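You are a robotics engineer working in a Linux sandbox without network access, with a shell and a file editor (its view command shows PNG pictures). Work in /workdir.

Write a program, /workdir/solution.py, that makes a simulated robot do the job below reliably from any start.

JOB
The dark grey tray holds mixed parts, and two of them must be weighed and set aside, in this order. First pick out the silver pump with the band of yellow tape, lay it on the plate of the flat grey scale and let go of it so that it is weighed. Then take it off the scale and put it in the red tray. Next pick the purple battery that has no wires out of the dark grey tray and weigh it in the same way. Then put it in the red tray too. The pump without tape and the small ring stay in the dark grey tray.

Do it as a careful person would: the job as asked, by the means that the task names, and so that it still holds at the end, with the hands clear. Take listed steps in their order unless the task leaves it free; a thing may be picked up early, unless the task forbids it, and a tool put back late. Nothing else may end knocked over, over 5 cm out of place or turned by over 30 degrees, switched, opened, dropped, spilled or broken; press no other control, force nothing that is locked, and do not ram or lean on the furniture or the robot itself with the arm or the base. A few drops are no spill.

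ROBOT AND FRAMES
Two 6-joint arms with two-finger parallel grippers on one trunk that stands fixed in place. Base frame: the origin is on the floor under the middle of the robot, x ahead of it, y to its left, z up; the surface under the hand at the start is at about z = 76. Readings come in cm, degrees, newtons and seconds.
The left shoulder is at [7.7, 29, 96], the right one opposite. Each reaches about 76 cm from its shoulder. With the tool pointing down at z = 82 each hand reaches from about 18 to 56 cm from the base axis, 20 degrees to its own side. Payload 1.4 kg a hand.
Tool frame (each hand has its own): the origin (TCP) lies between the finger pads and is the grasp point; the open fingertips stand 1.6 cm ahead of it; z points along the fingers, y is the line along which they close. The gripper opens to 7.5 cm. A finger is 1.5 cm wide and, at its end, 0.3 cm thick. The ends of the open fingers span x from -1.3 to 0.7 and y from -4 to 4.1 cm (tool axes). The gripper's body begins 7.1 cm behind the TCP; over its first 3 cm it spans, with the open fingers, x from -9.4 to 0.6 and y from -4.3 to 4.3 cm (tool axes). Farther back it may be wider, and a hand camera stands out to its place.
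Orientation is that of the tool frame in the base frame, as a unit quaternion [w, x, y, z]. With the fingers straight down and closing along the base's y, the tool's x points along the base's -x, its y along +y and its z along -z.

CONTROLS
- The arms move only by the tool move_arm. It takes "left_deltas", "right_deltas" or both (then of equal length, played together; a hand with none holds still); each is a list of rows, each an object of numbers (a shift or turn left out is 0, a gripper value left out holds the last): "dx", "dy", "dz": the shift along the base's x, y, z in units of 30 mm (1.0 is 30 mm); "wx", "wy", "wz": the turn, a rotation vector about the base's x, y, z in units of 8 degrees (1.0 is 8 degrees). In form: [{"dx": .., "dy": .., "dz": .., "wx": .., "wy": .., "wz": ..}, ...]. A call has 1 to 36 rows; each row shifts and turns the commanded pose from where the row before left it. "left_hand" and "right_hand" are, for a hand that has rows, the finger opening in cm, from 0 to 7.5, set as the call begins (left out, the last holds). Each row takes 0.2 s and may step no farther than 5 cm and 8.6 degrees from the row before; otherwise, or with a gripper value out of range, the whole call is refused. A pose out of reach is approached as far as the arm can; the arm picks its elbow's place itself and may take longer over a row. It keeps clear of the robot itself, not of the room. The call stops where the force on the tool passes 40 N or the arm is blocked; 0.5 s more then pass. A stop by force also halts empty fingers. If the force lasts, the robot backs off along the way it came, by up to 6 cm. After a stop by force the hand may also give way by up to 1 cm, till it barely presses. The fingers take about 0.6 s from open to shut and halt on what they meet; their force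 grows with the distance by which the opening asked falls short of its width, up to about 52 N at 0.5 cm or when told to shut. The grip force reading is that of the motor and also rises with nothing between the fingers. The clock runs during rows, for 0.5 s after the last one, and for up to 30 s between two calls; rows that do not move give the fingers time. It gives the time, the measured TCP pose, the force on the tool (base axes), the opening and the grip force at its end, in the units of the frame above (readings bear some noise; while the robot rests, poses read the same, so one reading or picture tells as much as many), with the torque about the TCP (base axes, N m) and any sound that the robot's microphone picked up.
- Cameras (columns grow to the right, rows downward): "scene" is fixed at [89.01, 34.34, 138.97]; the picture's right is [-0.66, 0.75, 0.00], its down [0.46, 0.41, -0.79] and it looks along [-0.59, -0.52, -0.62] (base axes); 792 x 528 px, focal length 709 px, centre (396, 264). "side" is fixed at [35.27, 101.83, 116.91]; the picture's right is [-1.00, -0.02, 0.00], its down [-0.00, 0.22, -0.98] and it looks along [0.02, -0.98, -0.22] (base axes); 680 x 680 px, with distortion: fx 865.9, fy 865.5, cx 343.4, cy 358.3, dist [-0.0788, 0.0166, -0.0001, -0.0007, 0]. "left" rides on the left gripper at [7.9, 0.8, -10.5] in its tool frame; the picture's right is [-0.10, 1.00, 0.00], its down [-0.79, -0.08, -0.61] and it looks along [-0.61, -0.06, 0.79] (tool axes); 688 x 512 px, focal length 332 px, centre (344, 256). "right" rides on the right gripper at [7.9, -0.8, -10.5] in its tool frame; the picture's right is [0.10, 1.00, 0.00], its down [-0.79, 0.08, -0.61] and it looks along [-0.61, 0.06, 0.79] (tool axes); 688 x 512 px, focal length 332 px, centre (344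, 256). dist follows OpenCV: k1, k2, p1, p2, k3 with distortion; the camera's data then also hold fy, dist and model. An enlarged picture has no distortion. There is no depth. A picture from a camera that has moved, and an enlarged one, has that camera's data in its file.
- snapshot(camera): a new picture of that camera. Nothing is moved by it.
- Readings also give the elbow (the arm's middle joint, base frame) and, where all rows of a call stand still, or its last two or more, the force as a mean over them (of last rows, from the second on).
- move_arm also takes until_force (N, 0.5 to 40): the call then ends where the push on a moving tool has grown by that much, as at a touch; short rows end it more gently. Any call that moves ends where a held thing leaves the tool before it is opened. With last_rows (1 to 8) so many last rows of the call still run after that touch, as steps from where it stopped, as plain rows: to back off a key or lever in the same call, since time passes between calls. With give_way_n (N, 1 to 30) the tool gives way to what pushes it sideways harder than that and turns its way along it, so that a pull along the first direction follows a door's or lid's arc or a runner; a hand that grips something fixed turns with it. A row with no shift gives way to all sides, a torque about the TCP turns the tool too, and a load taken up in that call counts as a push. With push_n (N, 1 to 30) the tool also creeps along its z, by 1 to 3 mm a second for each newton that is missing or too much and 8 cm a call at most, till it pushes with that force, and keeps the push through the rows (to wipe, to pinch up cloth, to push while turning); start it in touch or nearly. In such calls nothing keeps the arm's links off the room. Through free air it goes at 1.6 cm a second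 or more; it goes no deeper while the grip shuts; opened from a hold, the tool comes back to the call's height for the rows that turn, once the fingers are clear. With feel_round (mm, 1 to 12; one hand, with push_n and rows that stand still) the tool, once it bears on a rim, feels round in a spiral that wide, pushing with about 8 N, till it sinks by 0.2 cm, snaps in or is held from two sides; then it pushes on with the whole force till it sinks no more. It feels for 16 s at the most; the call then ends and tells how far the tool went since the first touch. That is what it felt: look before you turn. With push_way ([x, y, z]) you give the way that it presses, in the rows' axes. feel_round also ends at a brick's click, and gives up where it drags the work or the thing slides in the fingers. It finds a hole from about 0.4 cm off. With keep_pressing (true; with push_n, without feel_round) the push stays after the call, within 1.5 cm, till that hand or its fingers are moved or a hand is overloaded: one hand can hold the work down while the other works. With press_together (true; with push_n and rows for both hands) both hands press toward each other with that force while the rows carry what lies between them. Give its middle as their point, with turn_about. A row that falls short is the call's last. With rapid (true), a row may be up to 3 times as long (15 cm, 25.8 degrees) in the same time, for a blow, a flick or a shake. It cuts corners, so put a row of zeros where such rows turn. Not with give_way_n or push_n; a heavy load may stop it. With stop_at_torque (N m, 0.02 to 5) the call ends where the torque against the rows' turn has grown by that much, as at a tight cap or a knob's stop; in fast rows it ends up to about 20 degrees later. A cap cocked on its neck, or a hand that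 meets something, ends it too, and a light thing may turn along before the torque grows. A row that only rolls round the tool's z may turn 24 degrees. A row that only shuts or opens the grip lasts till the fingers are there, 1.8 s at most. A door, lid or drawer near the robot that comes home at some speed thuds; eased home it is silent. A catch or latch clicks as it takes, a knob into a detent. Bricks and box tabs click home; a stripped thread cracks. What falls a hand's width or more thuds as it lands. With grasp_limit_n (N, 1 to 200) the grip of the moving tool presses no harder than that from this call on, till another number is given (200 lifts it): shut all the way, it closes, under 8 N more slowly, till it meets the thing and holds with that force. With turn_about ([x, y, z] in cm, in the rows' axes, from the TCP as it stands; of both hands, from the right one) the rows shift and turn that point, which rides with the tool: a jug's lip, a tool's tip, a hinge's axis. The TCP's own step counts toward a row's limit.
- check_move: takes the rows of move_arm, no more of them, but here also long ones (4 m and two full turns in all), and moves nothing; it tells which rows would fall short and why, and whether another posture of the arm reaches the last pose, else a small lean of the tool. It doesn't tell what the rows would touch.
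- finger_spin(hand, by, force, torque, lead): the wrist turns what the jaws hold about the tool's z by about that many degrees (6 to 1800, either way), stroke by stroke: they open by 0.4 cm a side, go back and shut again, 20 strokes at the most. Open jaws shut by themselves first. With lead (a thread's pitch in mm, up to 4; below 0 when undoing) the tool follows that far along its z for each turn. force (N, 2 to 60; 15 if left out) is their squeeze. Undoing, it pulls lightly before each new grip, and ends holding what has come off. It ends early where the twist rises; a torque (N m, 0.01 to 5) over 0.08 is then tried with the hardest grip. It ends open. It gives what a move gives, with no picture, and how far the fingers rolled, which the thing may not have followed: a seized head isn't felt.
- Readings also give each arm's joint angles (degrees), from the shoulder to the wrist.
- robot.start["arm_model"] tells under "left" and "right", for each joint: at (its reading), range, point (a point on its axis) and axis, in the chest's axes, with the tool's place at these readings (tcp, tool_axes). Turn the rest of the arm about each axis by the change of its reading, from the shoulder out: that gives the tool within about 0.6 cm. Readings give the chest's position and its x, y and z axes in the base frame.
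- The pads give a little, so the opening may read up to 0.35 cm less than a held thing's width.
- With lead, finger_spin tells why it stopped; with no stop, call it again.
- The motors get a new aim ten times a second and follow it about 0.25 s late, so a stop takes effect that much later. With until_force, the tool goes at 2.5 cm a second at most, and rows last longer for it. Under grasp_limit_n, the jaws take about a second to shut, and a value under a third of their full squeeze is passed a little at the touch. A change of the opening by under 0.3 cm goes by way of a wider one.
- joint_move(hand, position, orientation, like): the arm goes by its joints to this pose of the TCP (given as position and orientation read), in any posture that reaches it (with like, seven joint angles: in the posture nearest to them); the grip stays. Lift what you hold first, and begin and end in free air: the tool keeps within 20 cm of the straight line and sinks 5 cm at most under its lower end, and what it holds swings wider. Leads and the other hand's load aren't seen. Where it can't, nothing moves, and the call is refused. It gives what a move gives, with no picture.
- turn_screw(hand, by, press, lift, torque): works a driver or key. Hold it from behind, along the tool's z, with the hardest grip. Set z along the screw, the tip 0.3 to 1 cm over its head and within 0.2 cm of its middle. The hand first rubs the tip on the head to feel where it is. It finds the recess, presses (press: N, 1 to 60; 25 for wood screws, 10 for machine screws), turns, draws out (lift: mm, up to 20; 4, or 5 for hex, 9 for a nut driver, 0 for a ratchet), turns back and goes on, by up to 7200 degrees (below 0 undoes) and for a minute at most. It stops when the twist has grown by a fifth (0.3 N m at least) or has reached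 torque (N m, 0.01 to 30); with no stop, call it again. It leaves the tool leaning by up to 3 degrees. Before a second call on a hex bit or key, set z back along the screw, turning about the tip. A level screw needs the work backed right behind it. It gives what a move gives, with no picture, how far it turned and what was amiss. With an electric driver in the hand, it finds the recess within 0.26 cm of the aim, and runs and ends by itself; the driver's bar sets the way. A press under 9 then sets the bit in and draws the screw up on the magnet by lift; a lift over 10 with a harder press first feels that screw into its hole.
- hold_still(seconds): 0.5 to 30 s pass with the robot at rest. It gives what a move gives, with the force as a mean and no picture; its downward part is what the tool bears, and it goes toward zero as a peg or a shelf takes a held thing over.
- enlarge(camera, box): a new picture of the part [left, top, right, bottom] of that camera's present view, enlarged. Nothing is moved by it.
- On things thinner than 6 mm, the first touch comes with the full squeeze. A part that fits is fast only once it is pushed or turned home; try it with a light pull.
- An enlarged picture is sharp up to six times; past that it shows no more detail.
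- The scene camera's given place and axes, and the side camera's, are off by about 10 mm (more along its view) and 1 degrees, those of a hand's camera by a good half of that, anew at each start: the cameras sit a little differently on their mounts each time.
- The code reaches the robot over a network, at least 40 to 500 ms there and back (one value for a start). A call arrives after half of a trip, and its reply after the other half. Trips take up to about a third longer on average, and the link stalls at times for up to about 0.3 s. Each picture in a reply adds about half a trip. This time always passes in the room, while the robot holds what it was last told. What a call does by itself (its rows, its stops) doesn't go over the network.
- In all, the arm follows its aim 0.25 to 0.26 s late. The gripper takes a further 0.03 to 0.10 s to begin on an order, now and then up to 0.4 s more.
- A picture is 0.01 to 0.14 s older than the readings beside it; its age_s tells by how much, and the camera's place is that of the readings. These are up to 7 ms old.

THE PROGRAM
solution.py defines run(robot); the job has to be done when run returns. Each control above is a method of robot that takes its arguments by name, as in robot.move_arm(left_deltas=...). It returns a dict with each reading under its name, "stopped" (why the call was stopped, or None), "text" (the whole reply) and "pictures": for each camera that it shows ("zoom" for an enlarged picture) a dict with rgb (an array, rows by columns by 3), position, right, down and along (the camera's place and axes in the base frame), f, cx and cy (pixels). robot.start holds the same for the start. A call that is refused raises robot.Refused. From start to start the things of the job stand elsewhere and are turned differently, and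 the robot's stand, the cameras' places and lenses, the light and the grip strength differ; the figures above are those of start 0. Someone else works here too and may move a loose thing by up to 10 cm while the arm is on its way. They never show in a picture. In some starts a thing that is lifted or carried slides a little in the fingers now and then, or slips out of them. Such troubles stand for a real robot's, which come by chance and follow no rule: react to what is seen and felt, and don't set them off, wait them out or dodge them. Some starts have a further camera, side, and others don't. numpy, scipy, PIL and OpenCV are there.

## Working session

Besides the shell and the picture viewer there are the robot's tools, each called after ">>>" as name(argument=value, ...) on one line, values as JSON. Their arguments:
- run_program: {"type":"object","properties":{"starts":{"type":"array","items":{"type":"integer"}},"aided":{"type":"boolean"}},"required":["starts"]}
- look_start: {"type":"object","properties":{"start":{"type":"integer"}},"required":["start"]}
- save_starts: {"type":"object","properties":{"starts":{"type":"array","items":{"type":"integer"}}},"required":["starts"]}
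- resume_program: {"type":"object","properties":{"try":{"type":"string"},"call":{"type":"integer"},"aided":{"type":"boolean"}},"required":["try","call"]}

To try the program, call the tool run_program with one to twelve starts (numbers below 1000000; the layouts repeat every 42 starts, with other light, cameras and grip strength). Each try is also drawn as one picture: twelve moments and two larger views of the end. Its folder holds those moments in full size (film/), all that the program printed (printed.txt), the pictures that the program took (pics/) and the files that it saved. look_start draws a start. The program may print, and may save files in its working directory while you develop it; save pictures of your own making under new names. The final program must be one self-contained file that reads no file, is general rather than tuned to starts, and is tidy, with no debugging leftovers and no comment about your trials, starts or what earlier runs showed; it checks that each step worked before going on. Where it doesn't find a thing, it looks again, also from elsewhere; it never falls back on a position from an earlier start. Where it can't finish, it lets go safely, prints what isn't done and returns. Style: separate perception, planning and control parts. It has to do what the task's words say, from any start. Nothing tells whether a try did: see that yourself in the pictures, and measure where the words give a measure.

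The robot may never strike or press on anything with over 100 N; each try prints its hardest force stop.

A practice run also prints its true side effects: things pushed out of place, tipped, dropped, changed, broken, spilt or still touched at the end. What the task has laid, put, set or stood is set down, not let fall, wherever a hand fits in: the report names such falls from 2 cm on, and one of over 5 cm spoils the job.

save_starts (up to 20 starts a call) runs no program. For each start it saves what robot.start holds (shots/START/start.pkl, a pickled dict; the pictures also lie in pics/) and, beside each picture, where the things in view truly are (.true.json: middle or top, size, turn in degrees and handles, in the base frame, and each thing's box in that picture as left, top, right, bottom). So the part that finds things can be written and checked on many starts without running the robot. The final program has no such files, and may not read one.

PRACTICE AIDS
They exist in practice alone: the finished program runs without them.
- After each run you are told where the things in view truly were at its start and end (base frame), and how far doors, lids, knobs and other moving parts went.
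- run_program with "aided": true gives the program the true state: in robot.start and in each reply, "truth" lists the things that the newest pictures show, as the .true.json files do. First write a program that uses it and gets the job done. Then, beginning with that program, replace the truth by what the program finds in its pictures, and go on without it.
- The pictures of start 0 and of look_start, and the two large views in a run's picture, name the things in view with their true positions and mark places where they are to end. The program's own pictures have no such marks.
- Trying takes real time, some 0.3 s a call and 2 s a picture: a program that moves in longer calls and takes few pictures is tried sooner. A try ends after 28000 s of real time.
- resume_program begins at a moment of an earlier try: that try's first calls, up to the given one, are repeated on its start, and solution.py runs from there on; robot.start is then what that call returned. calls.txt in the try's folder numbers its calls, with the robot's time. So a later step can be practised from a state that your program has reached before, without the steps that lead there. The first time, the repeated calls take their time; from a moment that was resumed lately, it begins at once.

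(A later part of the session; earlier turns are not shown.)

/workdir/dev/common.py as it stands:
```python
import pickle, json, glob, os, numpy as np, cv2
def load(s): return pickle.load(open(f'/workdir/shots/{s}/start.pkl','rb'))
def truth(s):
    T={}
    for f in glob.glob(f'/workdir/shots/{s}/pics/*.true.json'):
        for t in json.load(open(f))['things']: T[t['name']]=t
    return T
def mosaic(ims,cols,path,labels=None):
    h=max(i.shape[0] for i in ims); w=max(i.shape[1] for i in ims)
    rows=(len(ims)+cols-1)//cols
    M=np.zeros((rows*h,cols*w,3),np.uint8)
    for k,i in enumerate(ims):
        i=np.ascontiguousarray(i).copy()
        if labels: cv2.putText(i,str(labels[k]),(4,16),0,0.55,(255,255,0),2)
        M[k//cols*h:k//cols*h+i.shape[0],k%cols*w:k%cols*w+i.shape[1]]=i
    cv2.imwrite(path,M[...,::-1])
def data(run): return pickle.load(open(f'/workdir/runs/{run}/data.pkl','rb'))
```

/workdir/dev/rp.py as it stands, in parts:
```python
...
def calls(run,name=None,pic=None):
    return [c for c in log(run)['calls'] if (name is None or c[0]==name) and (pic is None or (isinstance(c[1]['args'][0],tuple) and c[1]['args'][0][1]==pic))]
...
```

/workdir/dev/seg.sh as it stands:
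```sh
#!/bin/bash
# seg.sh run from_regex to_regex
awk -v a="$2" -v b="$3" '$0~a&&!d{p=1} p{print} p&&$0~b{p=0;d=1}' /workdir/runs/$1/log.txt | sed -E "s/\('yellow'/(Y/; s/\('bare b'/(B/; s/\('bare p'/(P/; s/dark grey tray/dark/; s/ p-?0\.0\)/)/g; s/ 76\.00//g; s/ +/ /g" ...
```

```bash
cd /workdir/dev; cat > bp.py <<'EOF'
from rp import *
import sys
for run in sys.argv[1:]:
    last=None; prev=None; out=run
    for c in calls(run):
        T=c[4]
        if 'bare pump' not in T: continue
        k=(tuple(T['bare pump']['centre'][:2]),T['bare pump']['yaw'],tuple(T['pump tray']['centre'][:2]),T['pump tray']['yaw'])
        if k!=last: out+='\n   after #%s by #%d %s'%(prev,c[3],k)
        if T['bare pump'] is not (seen if prev else None): prev=c[3]
        seen=T['bare pump']; last=k
    print(out)
EOF
python3 bp.py 010_start{1,5,7,12,16,8,21}; grep -h -A0 "WATCH [-0-9]" ../runs/010*/log.txt | awk '{printf "%.2f ",$3} END{print ""}'; ./seg.sh 010_start7 "> touch_down" "> lay"; ./seg.sh 010_start16 "> touch_down" "> lay"
```

```text
010_start1
   after #None by #2 ((44.4, 9.6), 0.0, (45.0, 7.0), -90.0)
   after #123 by #135 ((44.2, 7.3), -1.0, (45.0, 6.9), -90.0)
010_start5
   after #None by #2 ((49.4, 14.6), 0.0, (50.0, 12.0), -90.0)
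   after #29 by #44 ((49.1, 14.6), -1.0, (49.7, 12.0), -91.0)
   after #128 by #139 ((49.3, 12.8), 2.0, (49.9, 12.0), -91.0)
010_start7
   after #None by #2 ((24.6, 38.2), 45.0, (26.9, 36.8), -45.0)
   after #24 by #39 ((24.6, 36.2), 38.0, (26.0, 35.9), -48.0)
   after #124 by #138 ((24.6, 36.1), 38.0, (26.0, 36.0), -48.0)
010_start12
   after #None by #2 ((24.6, 38.2), 45.0, (26.9, 36.8), -45.0)
   after #20 by #40 ((25.3, 36.2), 42.0, (26.1, 36.0), -48.0)
   after #48 by #64 ((25.0, 36.7), 43.0, (26.1, 36.0), -48.0)
   after #141 by #155 ((24.3, 36.2), 44.0, (26.1, 36.1), -48.0)
010_start16
   after #None by #2 ((49.4, 19.6), 0.0, (50.0, 17.0), -90.0)
   after #26 by #40 ((49.2, 17.0), -1.0, (49.8, 17.0), -91.0)
   after #40 by #43 ((49.2, 17.3), -1.0, (49.8, 17.0), -91.0)
   after #122 by #135 ((49.4, 16.7), 19.0, (49.8, 17.0), -91.0)
010_start8
   after #None by #2 ((49.4, 9.6), 0.0, (50.0, 7.0), -90.0)
   after #31 by #45 ((49.3, 9.5), 0.0, (50.0, 6.9), -90.0)
010_start21
   after #None by #2 ((49.4, 14.6), 0.0, (50.0, 12.0), -90.0)
   after #25 by #38 ((49.2, 14.5), 0.0, (49.8, 11.9), -90.0)
-0.09 0.00 0.13 0.00 0.10 0.00 0.12 0.00 0.09 0.00 -0.30 0.00 0.05 0.00 -0.05 0.00 -0.26 0.00 -0.22 0.00 0.05 0.00 -0.13 0.00 -0.02 0.00 -0.15 0.00 -0.17 0.00 -0.13 0.00 -0.06 0.00 0.10 0.00 0.23 0.00 -0.07 0.00 0.17 0.00 0.01 0.00 -0.17 0.00 -0.04 0.00 -0.14 0.00 0.06 0.00 0.17 0.00 -0.15 0.00 0.11 0.00 0.19 0.00 -0.14 0.00 0.09 0.00 -0.06 0.00 0.03 0.00 0.21 0.00 0.08 0.00 0.24 0.00 0.21 0.00 -0.28 0.00 0.05 0.00 -0.06 0.00 0.02 0.00 0.15 0.00 -0.04 0.00 0.20 0.00 0.15 0.00 -0.28 0.00 -0.13 0.00 -0.16 0.00 -0.02 0.00 0.02 0.00 -0.05 0.00 0.20 0.00 0.04 0.00 -0.10 0.00 -0.06 0.00 -0.03 0.00 0.02 0.00 0.22 0.00 -0.05 0.00 0.17 0.00 0.19 0.00 -0.26 0.00 0.02 0.00 -0.03 
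 44.9 > touch_down [27.83 34.32 78.02 yaw40.3 roll-5.0 pitch-0.1]
 44.9 > nudge [27.83 34.33 78.12 yaw40.3 roll-5.0 pitch-0.1]
 47.5 #25 l 3 [27.86 34.35 78.18 yaw40.4 roll-5.3 pitch-0.2] lag [ 0.24 0.03 0.27 -0.16 -0.64 -0.39] w3.51 g0 F [-1. -0. 2.]
 48.5 #26 l 1 [27.88 34.36 78.04 yaw40.4 roll-5.1 pitch-0.2] lag [ 0.24 0.07 0.48 -0.06 -0.6 -0.39] w3.51 g0 F [-0. 1. 2.]
 49.5 #27 l 1 [27.89 34.37 78.03 yaw40.4 roll-5.1 pitch-0.2] lag [ 0.23 0.1 0.82 -0.06 -0.6 -0.39] w3.51 g0 F [-1. 1. 9.]
 50.5 #28 l 1 [27.89 34.37 78.01 yaw40.4 roll-5.1 pitch-0.2] lag [ 0.21 0.12 1.15 -0.06 -0.6 -0.39] w3.51 g0 F [-2. 1. 14.]
 51.6 #29 l 1 [27.89 34.37 78.02 yaw40.4 roll-5.1 pitch-0.2] lag [ 0.21 0.12 0.81 -0.06 -0.6 -0.39] w3.51 g0 F [-2. 1. 9.]
 51.6 WATCH -0.015541788730985218 (Y, [28.6, 35.0, 77.5], 41.0) (B, [30.8, 40.5, 77.0], -44.0) (P, [24.6, 38.2, 77.5], 45.0)
 54.0 #31 l 5 [27.65 34.63 78.01 yaw40.5 roll-3.9 pitch-0.3] lag [-0.03 0.38 0.8 0.82 0.34 -0.31] w2.32 g31 F [-3. -0. 10.]
 54.0 WATCH None (Y, [28.2, 35.3, 77.5], 42.0) (B, [30.8, 40.5, 77.0], -44.0) (P, [25.7, 37.0, 77.5], 45.0)
 54.0 PLAN escape [-1.22 -1.03 0. ]
 54.0 > nudge [26.43 33.60 78.01 yaw40.5 roll-3.9 pitch-0.3] 0.4
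 55.8 #33 l 4 [27.55 34.36 77.98 yaw40.2 roll-4.1 pitch2.1] lag [ 1.09 1.15 0.77 2.15 -1.62 -0.64] w2.32 g31 F [4. 4. 9.]
 55.8 > nudge [26.43 33.60 78.01 yaw40.5 roll-3.9 pitch-0.3] 0.4
 57.4 #34 l 4 [27.34 34.05 77.97 yaw40.3 roll-4.6 pitch2.2] lag [ 2. 1.6 0.73 3.29 -4.02 -0.71] w2.32 g32 F [2. 5. 8.]
 57.4 > nudge [26.43 33.60 78.01 yaw40.5 roll-3.9 pitch-0.3] 0.4
 58.9 #35 l 3 [27.24 33.97 78.02 yaw40.4 roll-4.2 pitch1.6] lag [ 2.82 1.98 0.74 4.28 -5.74 -0.72] w2.32 g32 F [ 2. 5. 11.]
 58.9 WATCH None (Y, [28.0, 34.8, 77.5], 42.0) (B, [30.8, 40.5, 77.0], -44.0) (P, [25.8, 36.9, 77.5], 45.0)
 61.2 #37 l 7 [24.06 32.18 84.62 yaw40.8 roll-3.1 pitch-5.8] lag [-0.36 0.19 -0.29 0.31 0.62 -0.47] w2.32 g32 F [-0. -1. -3.]
 61.2 WATCH None (Y, [24.7, 32.8, 83.9], 42.0) (B, [30.2, 39.6, 77.0], -47.0) (P, [24.6, 36.2, 77.5], 38.0)
 61.2 held_part pic13 66/75/100 63/75/100 (-0.27 -0.02 0.14 y-0.6 p-3.7)
 61.2 > lay taped pump scale
 55.7 > touch_down [48.26 14.24 78.24 yaw-3.2 roll-10.0 pitch24.7]
 55.7 > nudge [48.26 14.26 78.34 yaw-3.2 roll-10.0 pitch24.7]
 58.2 #27 l 3 [48.28 14.21 78.50 yaw-3.5 roll-10.2 pitch24.2] lag [ 0.11 0.12 0.5 -0.19 0.03 -0.09] w3.90 g0 F [-1. 1. 1.]
 59.3 #28 l 1 [48.30 14.21 78.38 yaw-3.6 roll-10.2 pitch24.3] lag [ 0.14 0.19 0.73 -0.19 -0.08 -0.08] w3.90 g0 F [-2. 0. 3.]
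 60.3 #29 l 1 [48.30 14.20 78.34 yaw-3.6 roll-10.2 pitch24.3] lag [ 0.14 0.24 1.04 -0.19 -0.08 -0.08] w3.90 g0 F [-4. 2. 4.]
 61.4 #30 l 1 [48.31 14.20 78.36 yaw-3.6 roll-10.2 pitch24.3] lag [ 0.15 0.24 0.76 -0.19 -0.08 -0.08] w3.90 g0 F [-4. 2. 5.]
 61.4 WATCH 0.0955694388098891 (Y, [50.0, 14.5, 77.5], -4.0) (B, [55.4, 16.9, 77.0], -89.0) (P, [49.4, 19.6, 77.5], 0.0)
 64.2 #32 l 5 [48.59 14.19 78.29 yaw-3.5 roll-9.8 pitch25.0] lag [ 0.43 0.23 0.69 0.12 -0.78 0.05] w2.35 g33 F [0. 0. 3.]
 64.2 WATCH None (Y, [50.0, 14.4, 77.5], -4.0) (B, [55.4, 16.9, 77.0], -89.0) (P, [49.4, 19.6, 77.5], 0.0)
 64.2 PLAN escape [-0.8 0.05 0. ]
 64.2 > nudge [47.79 14.24 78.29 yaw-3.5 roll-9.8 pitch25.0] 0.4
 65.7 #34 l 2 [48.51 14.16 78.37 yaw-3.7 roll-10.1 pitch26.3] lag [ 1.15 0.15 0.77 -0.25 -2.05 0.1 ] w2.35 g33 F [ 4. -0. 3.]
 65.7 > nudge [47.79 14.24 78.29 yaw-3.5 roll-9.8 pitch25.0] 0.4
 66.9 #35 l 2 [48.22 14.10 78.34 yaw-3.6 roll-10.1 pitch26.0] lag [ 1.58 0.02 0.82 -0.63 -3.09 0.22] w2.35 g32 F [ 3. -1. 1.]
 66.9 > nudge [47.79 14.24 78.29 yaw-3.5 roll-9.8 pitch25.0] 0.4
 68.2 #36 l 2 [48.00 14.07 78.32 yaw-3.5 roll-10.1 pitch25.6] lag [ 1.79 -0.15 0.85 -0.9 -3.65 0.32] w2.35 g32 F [ 2. -0. 0.]
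 68.2 WATCH None (Y, [49.5, 14.3, 77.5], -4.0) (B, [55.4, 16.9, 77.0], -89.0) (P, [49.4, 19.6, 77.5], 0.0)
 70.7 #38 l 7 [45.86 14.71 84.12 yaw-2.9 roll-8.8 pitch20.6] lag [-0.35 0.49 -0.94 0.62 1.13 0.06] w2.35 g32 F [ 0. 0. -4.]
 70.7 WATCH None (Y, [47.2, 14.9, 83.1], -4.0) (B, [55.3, 16.8, 77.0], -89.0) (P, [49.2, 16.6, 77.5], -1.0)
 70.7 held_part pic14 83/91/100 82/92/100 (-0.71 -0.00 0.06 y-0.2 p-3.3)
 73.2 #41 l 1 [45.89 14.69 84.89 yaw-2.9 roll-8.8 pitch20.6] lag [-0.32 0.47 -1.04 0.62 1.13 0.06] w2.35 g32 F [ 0. 1. -3.]
 73.2 > lay taped pump scale
```

```bash
cd /workdir/dev; python3 - <<'EOF'
import re,glob
for f in sorted(glob.glob('/workdir/runs/010*/log.txt')):
    out=f.split('/')[3]; 
    for l in open(f):
        if 'PLAN grasp' in l: k='pick'; h=re.search(r"\('(\w)",l).group(1); w=l.split()[4][0]; p=re.search(r'roll(\S+) pitch(\S+)\]',l).groups()
        if '> lay' in l: k='lay'
        m=re.search(r'WATCH (-?\d\S*)',l)
        if m and k=='pick': out+='  %s%s r%3.0f p%2.0f %5.2f'%(w,h,float(p[0]),float(p[1]),float(m.group(1)))
    print(out)
EOF
./seg.sh 010_start5 "> lay bare battery red" "> touch_down"; grep -E "red tray.*TRUE" ../runs/010_start5/log.txt | sed -E 's/ (track|detect).*TRUE//; s/err.*//' | awk '{k=$2 $3 $5; if(k!=l)print; l=k}'
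```

```text
010_start1  pr r -5 p25 -0.09  pr r -5 p20  0.10  br r-15 p25  0.09  br r-10 p25  0.05
010_start12  pl r -5 p-0 -0.26  pl r 10 p-0 -0.22  pl r  0 p 5 -0.13  bl r 10 p 5 -0.15  bl r  0 p15 -0.13
010_start16  pl r-10 p25  0.10  pr r  0 p35 -0.07  bl r 10 p25  0.01  br r  0 p30 -0.04
010_start21  pr r  5 p30  0.06  pr r  0 p25 -0.15  bl r 15 p30  0.19  br r 15 p30  0.09
010_start4  pr r -5 p25  0.03  pr r  0 p20  0.08  br r-15 p20  0.21  br r  0 p20  0.05
010_start5  pr r  5 p30  0.02  pr r  0 p25 -0.04  br r-15 p35  0.15  br r  0 p25 -0.13
010_start7  pl r -5 p-0 -0.02  pl r  0 p10 -0.05  bl r 10 p 5  0.04  bl r  0 p15 -0.06
010_start8  pr r -5 p30  0.02  pr r  0 p25 -0.05  br r-15 p30  0.19  br r  0 p25  0.02
 327.7 > lay bare battery red tray
 327.7 PLAN laying red tray ('(-2.40 -2.40 1.02 y-165.0)', '[60.06 -28.65 78.13 yaw-16.7 roll0.0 pitch26.2]', array([ 2.66, 56.73, 67.37, 30.98, 98.44, 17.52])) 0.1s
 330.9 #195 r 10 [60.39 -27.35 81.56 yaw-15.4 roll2.0 pitch26.9] lag [ 0.33 1.3 -2.77 1.83 -1.28 1.21] w1.31 g35 F [8. 2. 1.]
 330.9 held_part pic53 79/79/100 79/79/100 (-0.13 -0.01 0.09 y-0.1 p-0.1)
 330.9 track pic54 red tray True 100/99/45 (55.94 -32.28 y140.8) TRUE (56.00 -31.90 y142.0) err [ 0. 0. 0.27 -2.93 -2.52 0. ] 0.4s
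 330.9 detect_part pic54 taped pump 89/92/40 62/91/23 94/91/39 ('red tray', '(0.86 4.06 1.50 y178.5)', 'TRUE (0.67 4.19 1.50 y179.0)') 0.5s
 330.9 PLAN laying red tray ('(-2.40 -1.20 1.02 y-150.0)', '[58.62 -32.89 78.04 yaw-9.3 roll0.0 pitch26.3]', array([-2.68, 52.86, 75.21, 25.8 , 92.9 , 5.89])) 0.1s
 335.3 #198 r 3 [59.44 -31.80 81.62 yaw-8.5 roll1.9 pitch28.1] lag [ 0.82 1.09 -2.62 1.6 -2.12 0.55] w1.31 g34 F [7. 2. 2.]
 335.3 held_part pic55 80/83/100 80/83/100 (-0.03 -0.00 0.01 y0.1 p-0.2)
 335.3 track pic56 red tray True 21/63/64 68/74/45 (54.66 -35.87 y138.8) TRUE (54.60 -35.80 y138.0) err [ 0. 0. 0.34 -2.71 -2.52 0. ] 0.8s
 335.3 detect_part pic56 taped pump 0.0s
 335.3 > nudge [57.35 -36.57 82.63 yaw-11.5 roll0.0 pitch26.4]
 340.1 #201 r 6 [57.06 -36.99 81.68 yaw-11.7 roll-0.5 pitch25.8] lag [ 0.52 0.67 -3.56 1.05 -1.31 0.55] w1.31 g35 F [ 4. 1. -2.]
 340.1 held_part pic57 84/79/100 84/79/100 (-0.01 -0.00 0.01 y-0.1)
 340.1 track pic58 red tray False 8/53/65 24/66/66 1.1s
 340.1 SETBACK the red tray is not where it was
 345.0 #204 r 5 [56.99 -37.01 81.72 yaw-11.7 roll-0.6 pitch25.6] lag [ 0.45 0.65 -3.52 0.96 -1.07 0.53] w1.31 g35 F [ 4. 0. -2.]
 345.0 WATCH None (Y, [48.7, -43.0, 77.5], -53.0) (B, [56.7, -36.8, 80.7], 170.0) (P, [49.3, 12.8, 77.5], 2.0)
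 345.0 WATCH None (Y, [48.7, -43.0, 77.5], -53.0) (B, [56.7, -36.8, 80.7], 170.0) (P, [49.3, 12.8, 77.5], 2.0)
 345.0 held_part pic59 79/76/100 79/76/100 (-0.03 -0.00 0.01 y-0.0 p-0.1)
 349.1 #208 r 3 [55.97 -37.34 83.44 yaw-12.2 roll-1.2 pitch23.6] lag [-0.57 0.32 -4.32 0.8 1.05 0.11] w1.31 g35 F [-0. 0. -2.]
 349.1 > lay bare battery red tray
 349.1 PLAN laying red tray ('(-2.40 -1.20 1.02 y-150.0)', '[57.39 -36.57 78.00 yaw-11.4 roll0.0 pitch26.6]', array([-6.96, 50.67, 79.57, 23.26, 91.96, 3.92])) 0.1s
 350.7 #209 r 2 [57.33 -37.03 81.97 yaw-11.5 roll-0.2 pitch27.5] lag [-0.06 -0.46 -2.24 -0.42 -0.9 -0.19] w1.31 g35 F [-0. -1. 2.]
 350.7 held_part pic60 73/79/100 73/79/100 (0.01 0.00 -0.01 y-0.0 p0.1)
 350.7 track pic61 red tray False 10/52/61 22/62/64 0.8s
 350.7 > find red tray
 350.7 > look_at [ 54.66 -35.87 76. ] 24.0 0
 355.4 #212 r 4 [50.85 -35.76 85.06 yaw-7.3 roll0.1 pitch14.2] lag [-0.58 -0.2 -4.05 0.17 0.81 -0.42] w1.31 g35 F [ 0. 0. -2.]
 355.4 detect pic62 red tray True 95/100/81 96/100/81 (51.41 -40.31 y125.3) TRUE (51.40 -40.30 y127.0) err [ 0. 0. 0.14 -2.86 -2.07 0. ] 0.8s
 355.4 > look_at [ 51.41 -40.31 76. ] 24.0 0
 358.5 #214 r 3 [49.03 -39.82 86.46 yaw-12.7 roll-0.1 pitch10.5] lag [-0.24 0.09 -2.88 -0.17 -0.45 0.06] w1.31 g35 F [-8. 2. -2.]
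 358.5 detect pic63 red tray True 99/100/85 (51.52 -40.45 y124.9) TRUE (51.40 -40.30 y127.0) err [ 0. 0. 0.16 -2.91 -1.49 0. ] 0.4s
 358.5 PLAN laying red tray ('(-2.40 -1.20 1.02 y-135.0)', '[54.00 -41.76 78.01 yaw-10.2 roll0.0 pitch26.5]', array([-14. , 45.87, 88.6 , 19.09, 88.29, -3.43])) 0.1s
 361.5 #216 r 4 [53.95 -41.67 81.41 yaw-10.1 roll-0.1 pitch26.7] lag [-0.05 0.09 -2.8 -0.18 -0.18 0.06] w1.31 g35 F [2. 1. 0.]
 361.5 held_part pic64 75/89/100 75/89/100 (0.02 -0.00 0.00 y-0.1 p-0.1)
 361.5 track pic65 red tray True 97/100/68 (51.66 -40.37 y125.7) TRUE (51.40 -40.30 y127.0) err [ 0. 0. 0.4 -3.31 -1.6 0. ] 0.4s
 361.5 detect_part pic65 taped pump 83/100/57 70/100/37 85/100/57 ('red tray', '(0.99 3.71 1.50 y179.8)', 'TRUE (0.76 3.78 1.50 y180.0)') 0.5s
 361.5 > nudge [54.14 -41.63 82.61 yaw-9.3 roll0.0 pitch26.6]
 365.4 #219 r 1 [53.81 -41.62 82.07 yaw-9.6 roll0.1 pitch26.0] lag [-0.38 0.1 -3.35 0.04 0.39 -0.22] w1.31 g34 F [-3. 1. -1.]
 365.4 held_part pic66 75/81/100 75/81/100 (0.01 0.00 0.01 y0.1 p0.7)
 365.4 track pic67 red tray True 95/100/68 (51.69 -40.36 y125.7) TRUE (51.40 -40.30 y127.0) err [ 0. 0. 0.37 -3.32 -1.65 0. ] 0.4s
 365.4 > nudge [54.16 -41.63 79.99 yaw-9.4 roll0.0 pitch25.9]
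 369.2 #222 r 3 [54.31 -41.80 80.65 yaw-9.2 roll-0.2 pitch26.6] lag [-0.23 -0.08 -2.69 -0.24 -0.3 -0.03] w1.31 g34 F [-1. 1. 1.]
 369.2 held_part pic68 79/88/100 79/88/100 (0.05 0.00 -0.04 y-0.1 p-0.2)
 369.2 track pic69 red tray True 94/99/60 (51.70 -40.35 y125.7) TRUE (51.40 -40.30 y127.0) err [ 0. 0. 0.38 -3.31 -1.64 0. ] 0.4s
 369.2 > touch_down [54.12 -41.61 78.04 yaw-9.3 roll0.0 pitch26.1]
  16.6   (56.80 -29.00 76.00 y151.0 p0.0) 
 189.2   (0.55 2.52 1.50 y178.0 p0.0)') 0.7s
 330.9   (56.00 -31.90 76.00 y142.0 p0.0) 
 330.9   (0.67 4.19 1.50 y179.0 p0.0)') 0.5s
 335.3   (54.60 -35.80 76.00 y138.0 p0.0) 
 355.4   (51.40 -40.30 76.00 y127.0 p0.0) 
 361.5   (0.76 3.78 1.50 y180.0 p0.0)') 0.5s
 365.4   (51.40 -40.30 76.00 y127.0 p0.0) 
 395.6   (51.40 -40.30 76.00 y128.0 p0.0) 
 395.6   (-3.19 -1.32 1.00 y45.0 p0.0)') 0.4s
 403.0   (51.40 -40.30 76.00 y128.0 p0.0) 
 403.0   (0.84 3.63 1.50 y179.0 p0.0)') 0.4s
```

```bash
cd /workdir; ls; wc -l src/*; cat src/50_control.py
```

```text
dev
pics
runs
shots
solution.py
src
src_v1
start0
  124 src/10_geometry.py
  173 src/20_shapes.py
  418 src/30_perception.py
  255 src/40_planning.py
  449 src/50_control.py
  100 src/devlog.py
 1519 total
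# ======================================================================================================
# Control
# ======================================================================================================

ROW_UNITS = np.array([3.0, 3.0, 3.0, 8.0, 8.0, 8.0])
MOST_ROWS = 36
JOINT_SLACK = 1.5
TRAVEL_LEVEL = BENCH_Z + 10.5
CARRY_LEVEL = BENCH_Z + 6.5
GRIP_FORCE = 35.0
SETTLING_TIME = 2.5
ATTEMPTS = 10
SURVEY_POINTS = [(47, -24), (47, 8), (30, 34), (33, -32), (55, -34), (46, 30), (33, 0), (57, -4), (42, -44)]


class Setback(Exception):
    """A step didn't work, and may be tried anew."""


class Stuck(Exception):
    """The job can't go on."""


class Scene:
    """What is known about the things of the job."""

    def __init__(self):
        self.source, self.scale, self.target = Tray('dark grey tray', 'grey'), Scale(), Tray('red tray', 'red')
        self.fixtures = [self.source, self.scale, self.target]
        self.parts = [Part('taped pump', 'yellow', 1.2, 3.04, 0.12, (-2.5, -0.28), (-2.5, -0.28, 2.16), 2.96),
                      Part('bare battery', 'purple', 0.72, 2.48, 0.06, (-2.48, 2.48))]


class Hand:
    """One arm with its gripper and camera. Targets are true poses; the eye tells how the readings differ."""

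    def __init__(self, robot, name):
        self.robot, self.name = robot, name
        start = robot.start
        self.arm = Arm(start['arm_model'][name], pose(np.transpose(start['chest axes']), start['chest position']))
        self._note(start)
        self.command = self.read
        self.first_picture = Picture(start['pictures'][name])
        self.eye = Eye(self.read, self.first_picture)
        self.load = self.hold = None

    def _note(self, reply):
        w, x, y, z = reply[self.name + '_orientation']
        self.read = pose(Rotation.from_quat([x, y, z, w]).as_matrix(), reply[self.name + '_position'])
        self.width = reply[self.name + '_gripper_width']

    @property
    def place(self):
        return corrected(self.read, self.eye.error)

    def aim(self, targets):
        """The readings that go with true poses."""
        return corrected(targets, -self.eye.error)

    def strain(self, targets):
        return self.arm.strain(self.aim(targets)) + body_cost(targets)

    def snapshot(self):
        return Picture(self.robot.snapshot(camera=self.name)['pictures'][self.name])

    def look(self):
        """A new picture, without the gripper and what it holds."""
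        picture = self.eye.past_gripper(self.snapshot(), self.width)
        if self.load:
            return picture.masked(picture.cover(inv(self.hold @ self.eye.mount), self.load.lumps(), 8))
        return picture

    def follow(self, commands, opening=None, **options):
        """Plays commanded poses, one to a row."""
        if opening is not None:
            options[self.name + '_hand'] = float(min(opening, WIDE_OPEN))
        commands = np.array([self.command, *commands, commands[-1]])
        rows = [dict(zip(('dx', 'dy', 'dz', 'wx', 'wy', 'wz'), row.tolist()))
                for row in difference(commands[1:], commands[:-1]) / ROW_UNITS]
        for first in range(0, len(rows), MOST_ROWS):
            reply = self.robot.move_arm(**{self.name + '_deltas': rows[first:first + MOST_ROWS]}, **options)
            self._note(reply)
            if reply['stopped']:
                self.command = self.read
                raise Setback(reply['stopped'])
        self.command = commands[-1]

    def travel(self, target, opening=None, level=TRAVEL_LEVEL):
        """A long move through free air."""
        self.follow(self.arm.path(self.command, self.aim(target), level, 2.2 if self.load else 3.2), opening)

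    def shift(self, shift, rotation=np.zeros(3), stride=1.0):
        """A straight move by this shift and rotation vector."""
        count = int(max(norm(shift), norm(rotation) / 3) / stride) + 1
        self.follow(corrected(self.command, np.outer(np.arange(1, count + 1) / count, np.r_[shift, rotation])))

    def nudge(self, target, stride=1.0):
        """A short move by what still lacks, which makes up for the joints' sag and friction."""
        self.shift(*np.split(difference(target, self.place), 2), stride)

    def slide(self, shift):
        """A slow, level move, checked by the readings."""
        target = shifted(self.place, shift)
        for _ in range(3):
            if norm((target - self.place)[:2, 3]) > 0.3:
                self.nudge(target, 0.4)

    def rise(self, height):
        """Up till the TCP is this high. Open fingers leave along their length, once the joints have reversed."""
        lacking = height - corrected(self.command, self.eye.error)[2, 3]
        if lacking > 0.2:
            lifts = np.linspace(0, lacking, int(lacking / 1.1) + 2)[1:, None]
            lean = np.zeros(3) if self.load else lift_way(self.place) - UP
            self.follow(shifted(self.command, lifts * UP + np.clip(lifts - JOINT_SLACK, 0, 2.5) * lean))

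    def touch_down(self, target):
        """Goes down till something holds the hand back, and eases off. Gives the height over the target."""
        way = lift_way(target)
        self.nudge(shifted(target, 0.1 * way))
        for _ in range(9):
            before = self.read[2, 3]
            self.shift(-0.35 * way)
            height, lag = self.place[2, 3] - target[2, 3], self.read[2, 3] - self.command[2, 3]
            if before - self.read[2, 3] < 0.15 and lag > 1 + ramp(height, 0.4, 0.9):
                self.shift(max(lag - 0.8, 0.3) * UP)
                break
        return height

    def set_fingers(self, opening):
        self.follow([self.command] * 5, opening, grasp_limit_n=GRIP_FORCE)

    def underside(self):
        """The height of the lowest point of the part that is held."""
        return apply(self.place @ inv(self.hold), self.load.axis_points())[:, 2].min() - self.load.radius

    def park(self):
        side = np.sign(self.arm.base[1])
        self.travel(shifted(DOWN, [27, 41 * side, 98]), None if self.load else WIDE_OPEN)


class Job:
    """The steps of the job, each with its checks."""

    def __init__(self, robot):
        self.robot, self.scene = robot, Scene()
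        self.hands = [Hand(robot, 'left'), Hand(robot, 'right')]
        self.hand = self.hands[1]
        self.planner = Planner(self.hands, self.scene)
        self.open_steps = [(part, goal) for part in self.scene.parts for goal in (self.scene.scale, self.scene.target)]

    def work(self):
        self.get_ready()
        while self.open_steps:
            self.deliver(*self.open_steps[0])
            del self.open_steps[0]
        for part in self.scene.parts[:-1]:
            self.open_steps = [(part, self.scene.target)]
            if not self.rests_on(part, self.scene.target):
                self.deliver(part, self.scene.target)
            self.open_steps = []

    def use(self, hand):
        """Only one hand at a time is over the work."""
        if hand is not self.hand:
            self.hand.park()
            self.hand = hand

    # ---- looking ----

    def get_ready(self):
        """Moves both hands aside, calibrates their cameras and finds the trays and the scale."""
        for hand in self.hands:
            hand.park()
            pictures = [hand.first_picture, hand.snapshot()]
            hand.eye.calibrate(pictures)
            for picture in pictures:
                self.discover(hand.eye, hand.eye.past_gripper(picture, WIDE_OPEN))
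        for fixture in reversed(self.scene.fixtures):
            self.find(fixture)

    def discover(self, eye, picture):
        """Looks in a picture for the fixtures that haven't been seen yet."""
        for fixture in self.scene.fixtures:
            if fixture.place is None:
                eye.detect(picture, fixture)

    def look_at(self, point, distance, side=0):
        """A picture of a point on the bench, or None if no hand can take one."""
        hand, tool = self.planner.view(np.r_[point[:2], BENCH_Z + 1], distance, side, self.hand)
        if hand is None:
            return None
        self.use(hand)
        hand.travel(tool, None if hand.load else WIDE_OPEN)
        return hand.look()

    def inspect(self, fixture, side=0):
        """A picture with the fixture in its middle, or None if the fixture isn't about where it was."""
        for _ in range(3):
            before = fixture.place[:3, 3]
            picture = self.look_at(before, fixture.viewing_distance, side)
            if picture is None or not self.hand.eye.detect(picture, fixture):
                return None
            if norm(fixture.place[:3, 3] - before) < 4:
                return picture
        return None

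    def find(self, fixture, side=0):
        """Looks for a fixture where it was last seen, and then all over the bench; gives a near picture."""
        points = SURVEY_POINTS * 2
        if fixture.place is not None:
            for swing in (side, side + 40, side - 40):
                if picture := self.inspect(fixture, swing):
                    return picture
            points = [*(fixture.place[:2, 3] + grid([-7, 7], [-8, 8])), *points]
        for k, point in enumerate(points):
            picture = self.look_at(point, 37, side if k < len(SURVEY_POINTS) else side + 40)
            if picture and self.hand.eye.detect(picture, fixture) and (picture := self.inspect(fixture, side)):
                return picture
        raise Stuck(f'the {fixture.name} was not found')

    def look_over(self, holder, point, side):
        """A near picture of a fixture, or of a point on the bench."""
        if holder is not Bench:
            return self.find(holder, side)
        picture = self.look_at(point, Tray.viewing_distance, side)
        for fixture in self.scene.fixtures if picture else []:
            self.hand.eye.track(picture, fixture)
        return picture

    def locate(self, part):
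        """Looks for a part where it should be, then from other sides and round about; gives a near picture."""
        holder = part.holder or self.scene.source
        expected = (part if part.holder else holder).place[:2, 3]
        looks = [(holder, expected, side) for side in (0, 40, -40)]
        looks += [(Bench, expected + offset, 0) for offset in grid([-8, 8], [-9, 9])]
        looks += [(fixture, fixture.place[:2, 3], 0) for fixture in self.scene.fixtures]
        looks += [(Bench, point, 0) for point in SURVEY_POINTS]
        followed = []
        while looks:
            holder, point, side = looks.pop(0)
            picture = self.look_over(holder, point, side)
            sightings = self.hand.eye.detect_part(picture, part, self.scene.fixtures + [Bench]) if picture else []
            for each in sightings:
                if each.holder is holder and (holder is not Bench or norm(each.point - point) < 6):
                    part.holder, part.local = each.holder, each.local
                    return picture
            leads = [each for each in sightings if all(norm(each.point - old) > 3 for old in followed)]
            if leads:
                lead = min(leads, key=lambda each: norm(each.point - expected))
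                followed.append(lead.point)
                looks.insert(0, (lead.holder, lead.point, 0))
        raise Stuck(f'the {part.name} was not found')

    def rests_on(self, part, goal):
        """Whether the part is seen to lie still on the goal for a while, with the hands off it."""
        for _ in range(4):
            self.locate(part)
            if part.holder is not goal or not goal.bears(part):
                return False
            before = part.place[:3, 3]
            self.robot.hold_still(seconds=SETTLING_TIME)
            if self.hand.eye.track_part(self.hand.look(), part) and norm(part.place[:3, 3] - before) < 0.3:
                return True
        return False

    # ---- picking ----

    def deliver(self, part, goal):
        """Takes a part from wherever it lies and lays it on the goal, till it is seen to rest there."""
        for _ in range(ATTEMPTS):
            try:
                self.recover()
                stop = goal if self.hand.load else self.pick(part, goal)
                self.lay(part, stop)
                if self.rests_on(part, goal):
                    return
            except Setback as setback:
                print(f'Trying anew with the {part.name}: {setback}')
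        raise Stuck(f'the {part.name} could not be brought to the {goal.name}')

    def pick(self, part, goal):
        """Lifts the part. Gives where to take it: to the goal, or first to the scale if no grasp goes all the way."""
        picture = self.locate(part)
        clutter = self.hand.eye.clutter(picture, part)
        grasp = self.planner.grasp(part, goal, clutter)
        if grasp is None:
            goal = self.scene.scale
            grasp = self.planner.grasp(part, goal, clutter)
        if grasp is None:
            raise Setback('no grasp is within reach')
        self.use(grasp.hand)
        hand = self.hand
        self.approach(part, grasp)
        if hand.touch_down(part.place @ grasp.approach) > 0.3 + 0.6 * part.radius:
            raise Setback('the fingers met something on the way down')
        hand.set_fingers(0)
        if not -0.5 < hand.width - 2 * part.radius < 0.35:
            hand.set_fingers(grasp.opening)
            raise Setback('the fingers missed it')
        hand.load, hand.hold = part, grasp.hold
        hand.slide(self.planner.escape(hand.place, part, clutter))
        self.lift()
        return goal

    def approach(self, part, grasp):
        """Brings the open fingers down to just over the part, looking at it anew at every stage."""
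        hand, holder = self.hand, part.holder
        rim = (holder.height - holder.floor) if isinstance(holder, Tray) else 2 * part.radius

        def target(height=None):
            tool = part.place @ grasp.approach
            return shifted(tool, (height or hand.place[2, 3] - tool[2, 3]) * lift_way(tool))

        def look():
            picture = hand.look()
            if not hand.eye.track_part(picture, part, holder is not Bench and hand.eye.track(picture, holder)):
                raise Setback('it is not where it was')

        hand.travel(target(rim + 3.5), grasp.opening)
        look()
        for height in (rim + 1.0, 2 * part.radius + 0.4):
            hand.nudge(target(height))
            look()
            for _ in range(3):
                along, across = np.abs((inv(hand.place) @ target())[:2, 3])
                if across > 0.17 or along > 0.5:
                    hand.nudge(target())
                    look()

    def lift(self):
        """Raises the held part till all of it is above the trays' rims."""
        hand = self.hand
        hand.rise(CARRY_LEVEL + hand.place[2, 3] - hand.underside() + 0.6)
        self.check_load()
        lacking = CARRY_LEVEL - hand.underside()
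        if lacking > 0.8:
            hand.shift(lacking * UP)

    def check_load(self):
        """Makes sure that the part is still held, and sees how it sits in the fingers."""
        hand = self.hand
        if hand.width < EMPTY_WIDTH:
            raise Setback('it slipped out')
        hand.hold = hand.eye.held_part(hand.snapshot(), hand.load, hand.hold)

    # ---- laying ----

    def carry(self, part, goal):
        """Takes the held part over a free spot of the goal. Gives that spot, in the goal's frame."""
        hand = self.hand
        for _ in range(4):
            spot = self.planner.laying(hand, part, goal)
            if spot is None:
                self.put_back()
                raise Setback(f'the {goal.name} is out of reach')
            above = shifted(goal.place @ spot @ hand.hold, (CARRY_LEVEL - BENCH_Z - goal.floor) * UP)
            hand.travel(above, level=above[2, 3])
            self.check_load()
            picture = hand.look()
            if not hand.eye.track(picture, goal):
                self.find(goal)
            elif not any(self.has_moved(picture, other) for other in self.scene.parts
                         if other is not part and other.holder is goal):
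                return spot
        raise Setback(f'the {goal.name} is not as it was')

    def has_moved(self, picture, part):
        """Whether the picture shows a part at another place in its holder; if so, that place is noted."""
        for each in self.hand.eye.detect_part(picture, part, [part.holder, Bench])[:1]:
            if each.holder is part.holder and norm(each.point - part.place[:2, 3]) > 0.8:
                part.local = each.local
                return True
        return False

    def lay(self, part, goal):
        hand, spot = self.hand, self.carry(part, goal)

        def target(height):
            return shifted(goal.place @ spot @ hand.hold, height * UP)

        for stage, height in enumerate((4.6, 2.0) if isinstance(goal, Tray) else (2.0,)):
            hand.nudge(target(height))
            self.check_load()
            if not hand.eye.track(hand.look(), goal) and stage == 0:
                raise Setback(f'the {goal.name} is not where it was')
        if hand.touch_down(target(0)) > 1.2:
            raise Setback('it met something on the way down')
        self.release(goal)

    def put_back(self):
        """Lays the held part down where it was taken from."""
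        hand, part = self.hand, self.hand.load
        tool = part.place @ hand.hold
        above = shifted(tool, (CARRY_LEVEL - BENCH_Z - part.holder.floor) * UP)
        hand.travel(above, level=above[2, 3])
        hand.nudge(shifted(tool, 2 * UP))
        hand.touch_down(tool)
        self.release(part.holder)

    def release(self, holder):
        """Opens the fingers a little, then as far as there is room, and leaves upward."""
        hand, part = self.hand, self.hand.load
        self.unload(holder)
        hand.set_fingers(2 * part.radius + 0.5)
        opening = self.planner.widest_opening(hand.place, part)
        if opening > hand.width + 0.35:
            hand.set_fingers(opening)
        hand.rise(TRAVEL_LEVEL)

    def unload(self, holder):
        """Notes that the part that was held now lies under the hand."""
        hand, part = self.hand, self.hand.load
        part.holder, hand.load = holder, None
        part.local = levelled(inv(holder.place) @ hand.place @ inv(hand.hold), holder.floor + part.radius)

    def recover(self):
        """Brings the hand into free air, and notes where a part that slipped out has gone."""
        hand = self.hand
        if hand.load:
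            hand.set_fingers(0)
            if hand.width < EMPTY_WIDTH:
                self.unload(Bench)
        if hand.load:
            self.lift()
        else:
            hand.rise(TRAVEL_LEVEL)

    def finish(self):
        """Sets down whatever is still held, takes the hand clear and tells what isn't done."""
        for _ in range(3):
            try:
                self.recover()
                if self.hand.load:
                    self.put_back()
                self.hand.park()
                break
            except (Setback, self.robot.Refused) as reason:
                print(f'Trouble on the way out: {reason}')
        for part, goal in self.open_steps:
            print(f'Not done: bringing the {part.name} to the {goal.name}.')


def run(robot):
    job = Job(robot)
    try:
        job.work()
    except (Stuck, Setback, robot.Refused) as reason:
        print(f'Stopping: {reason}')
    job.finish()
```

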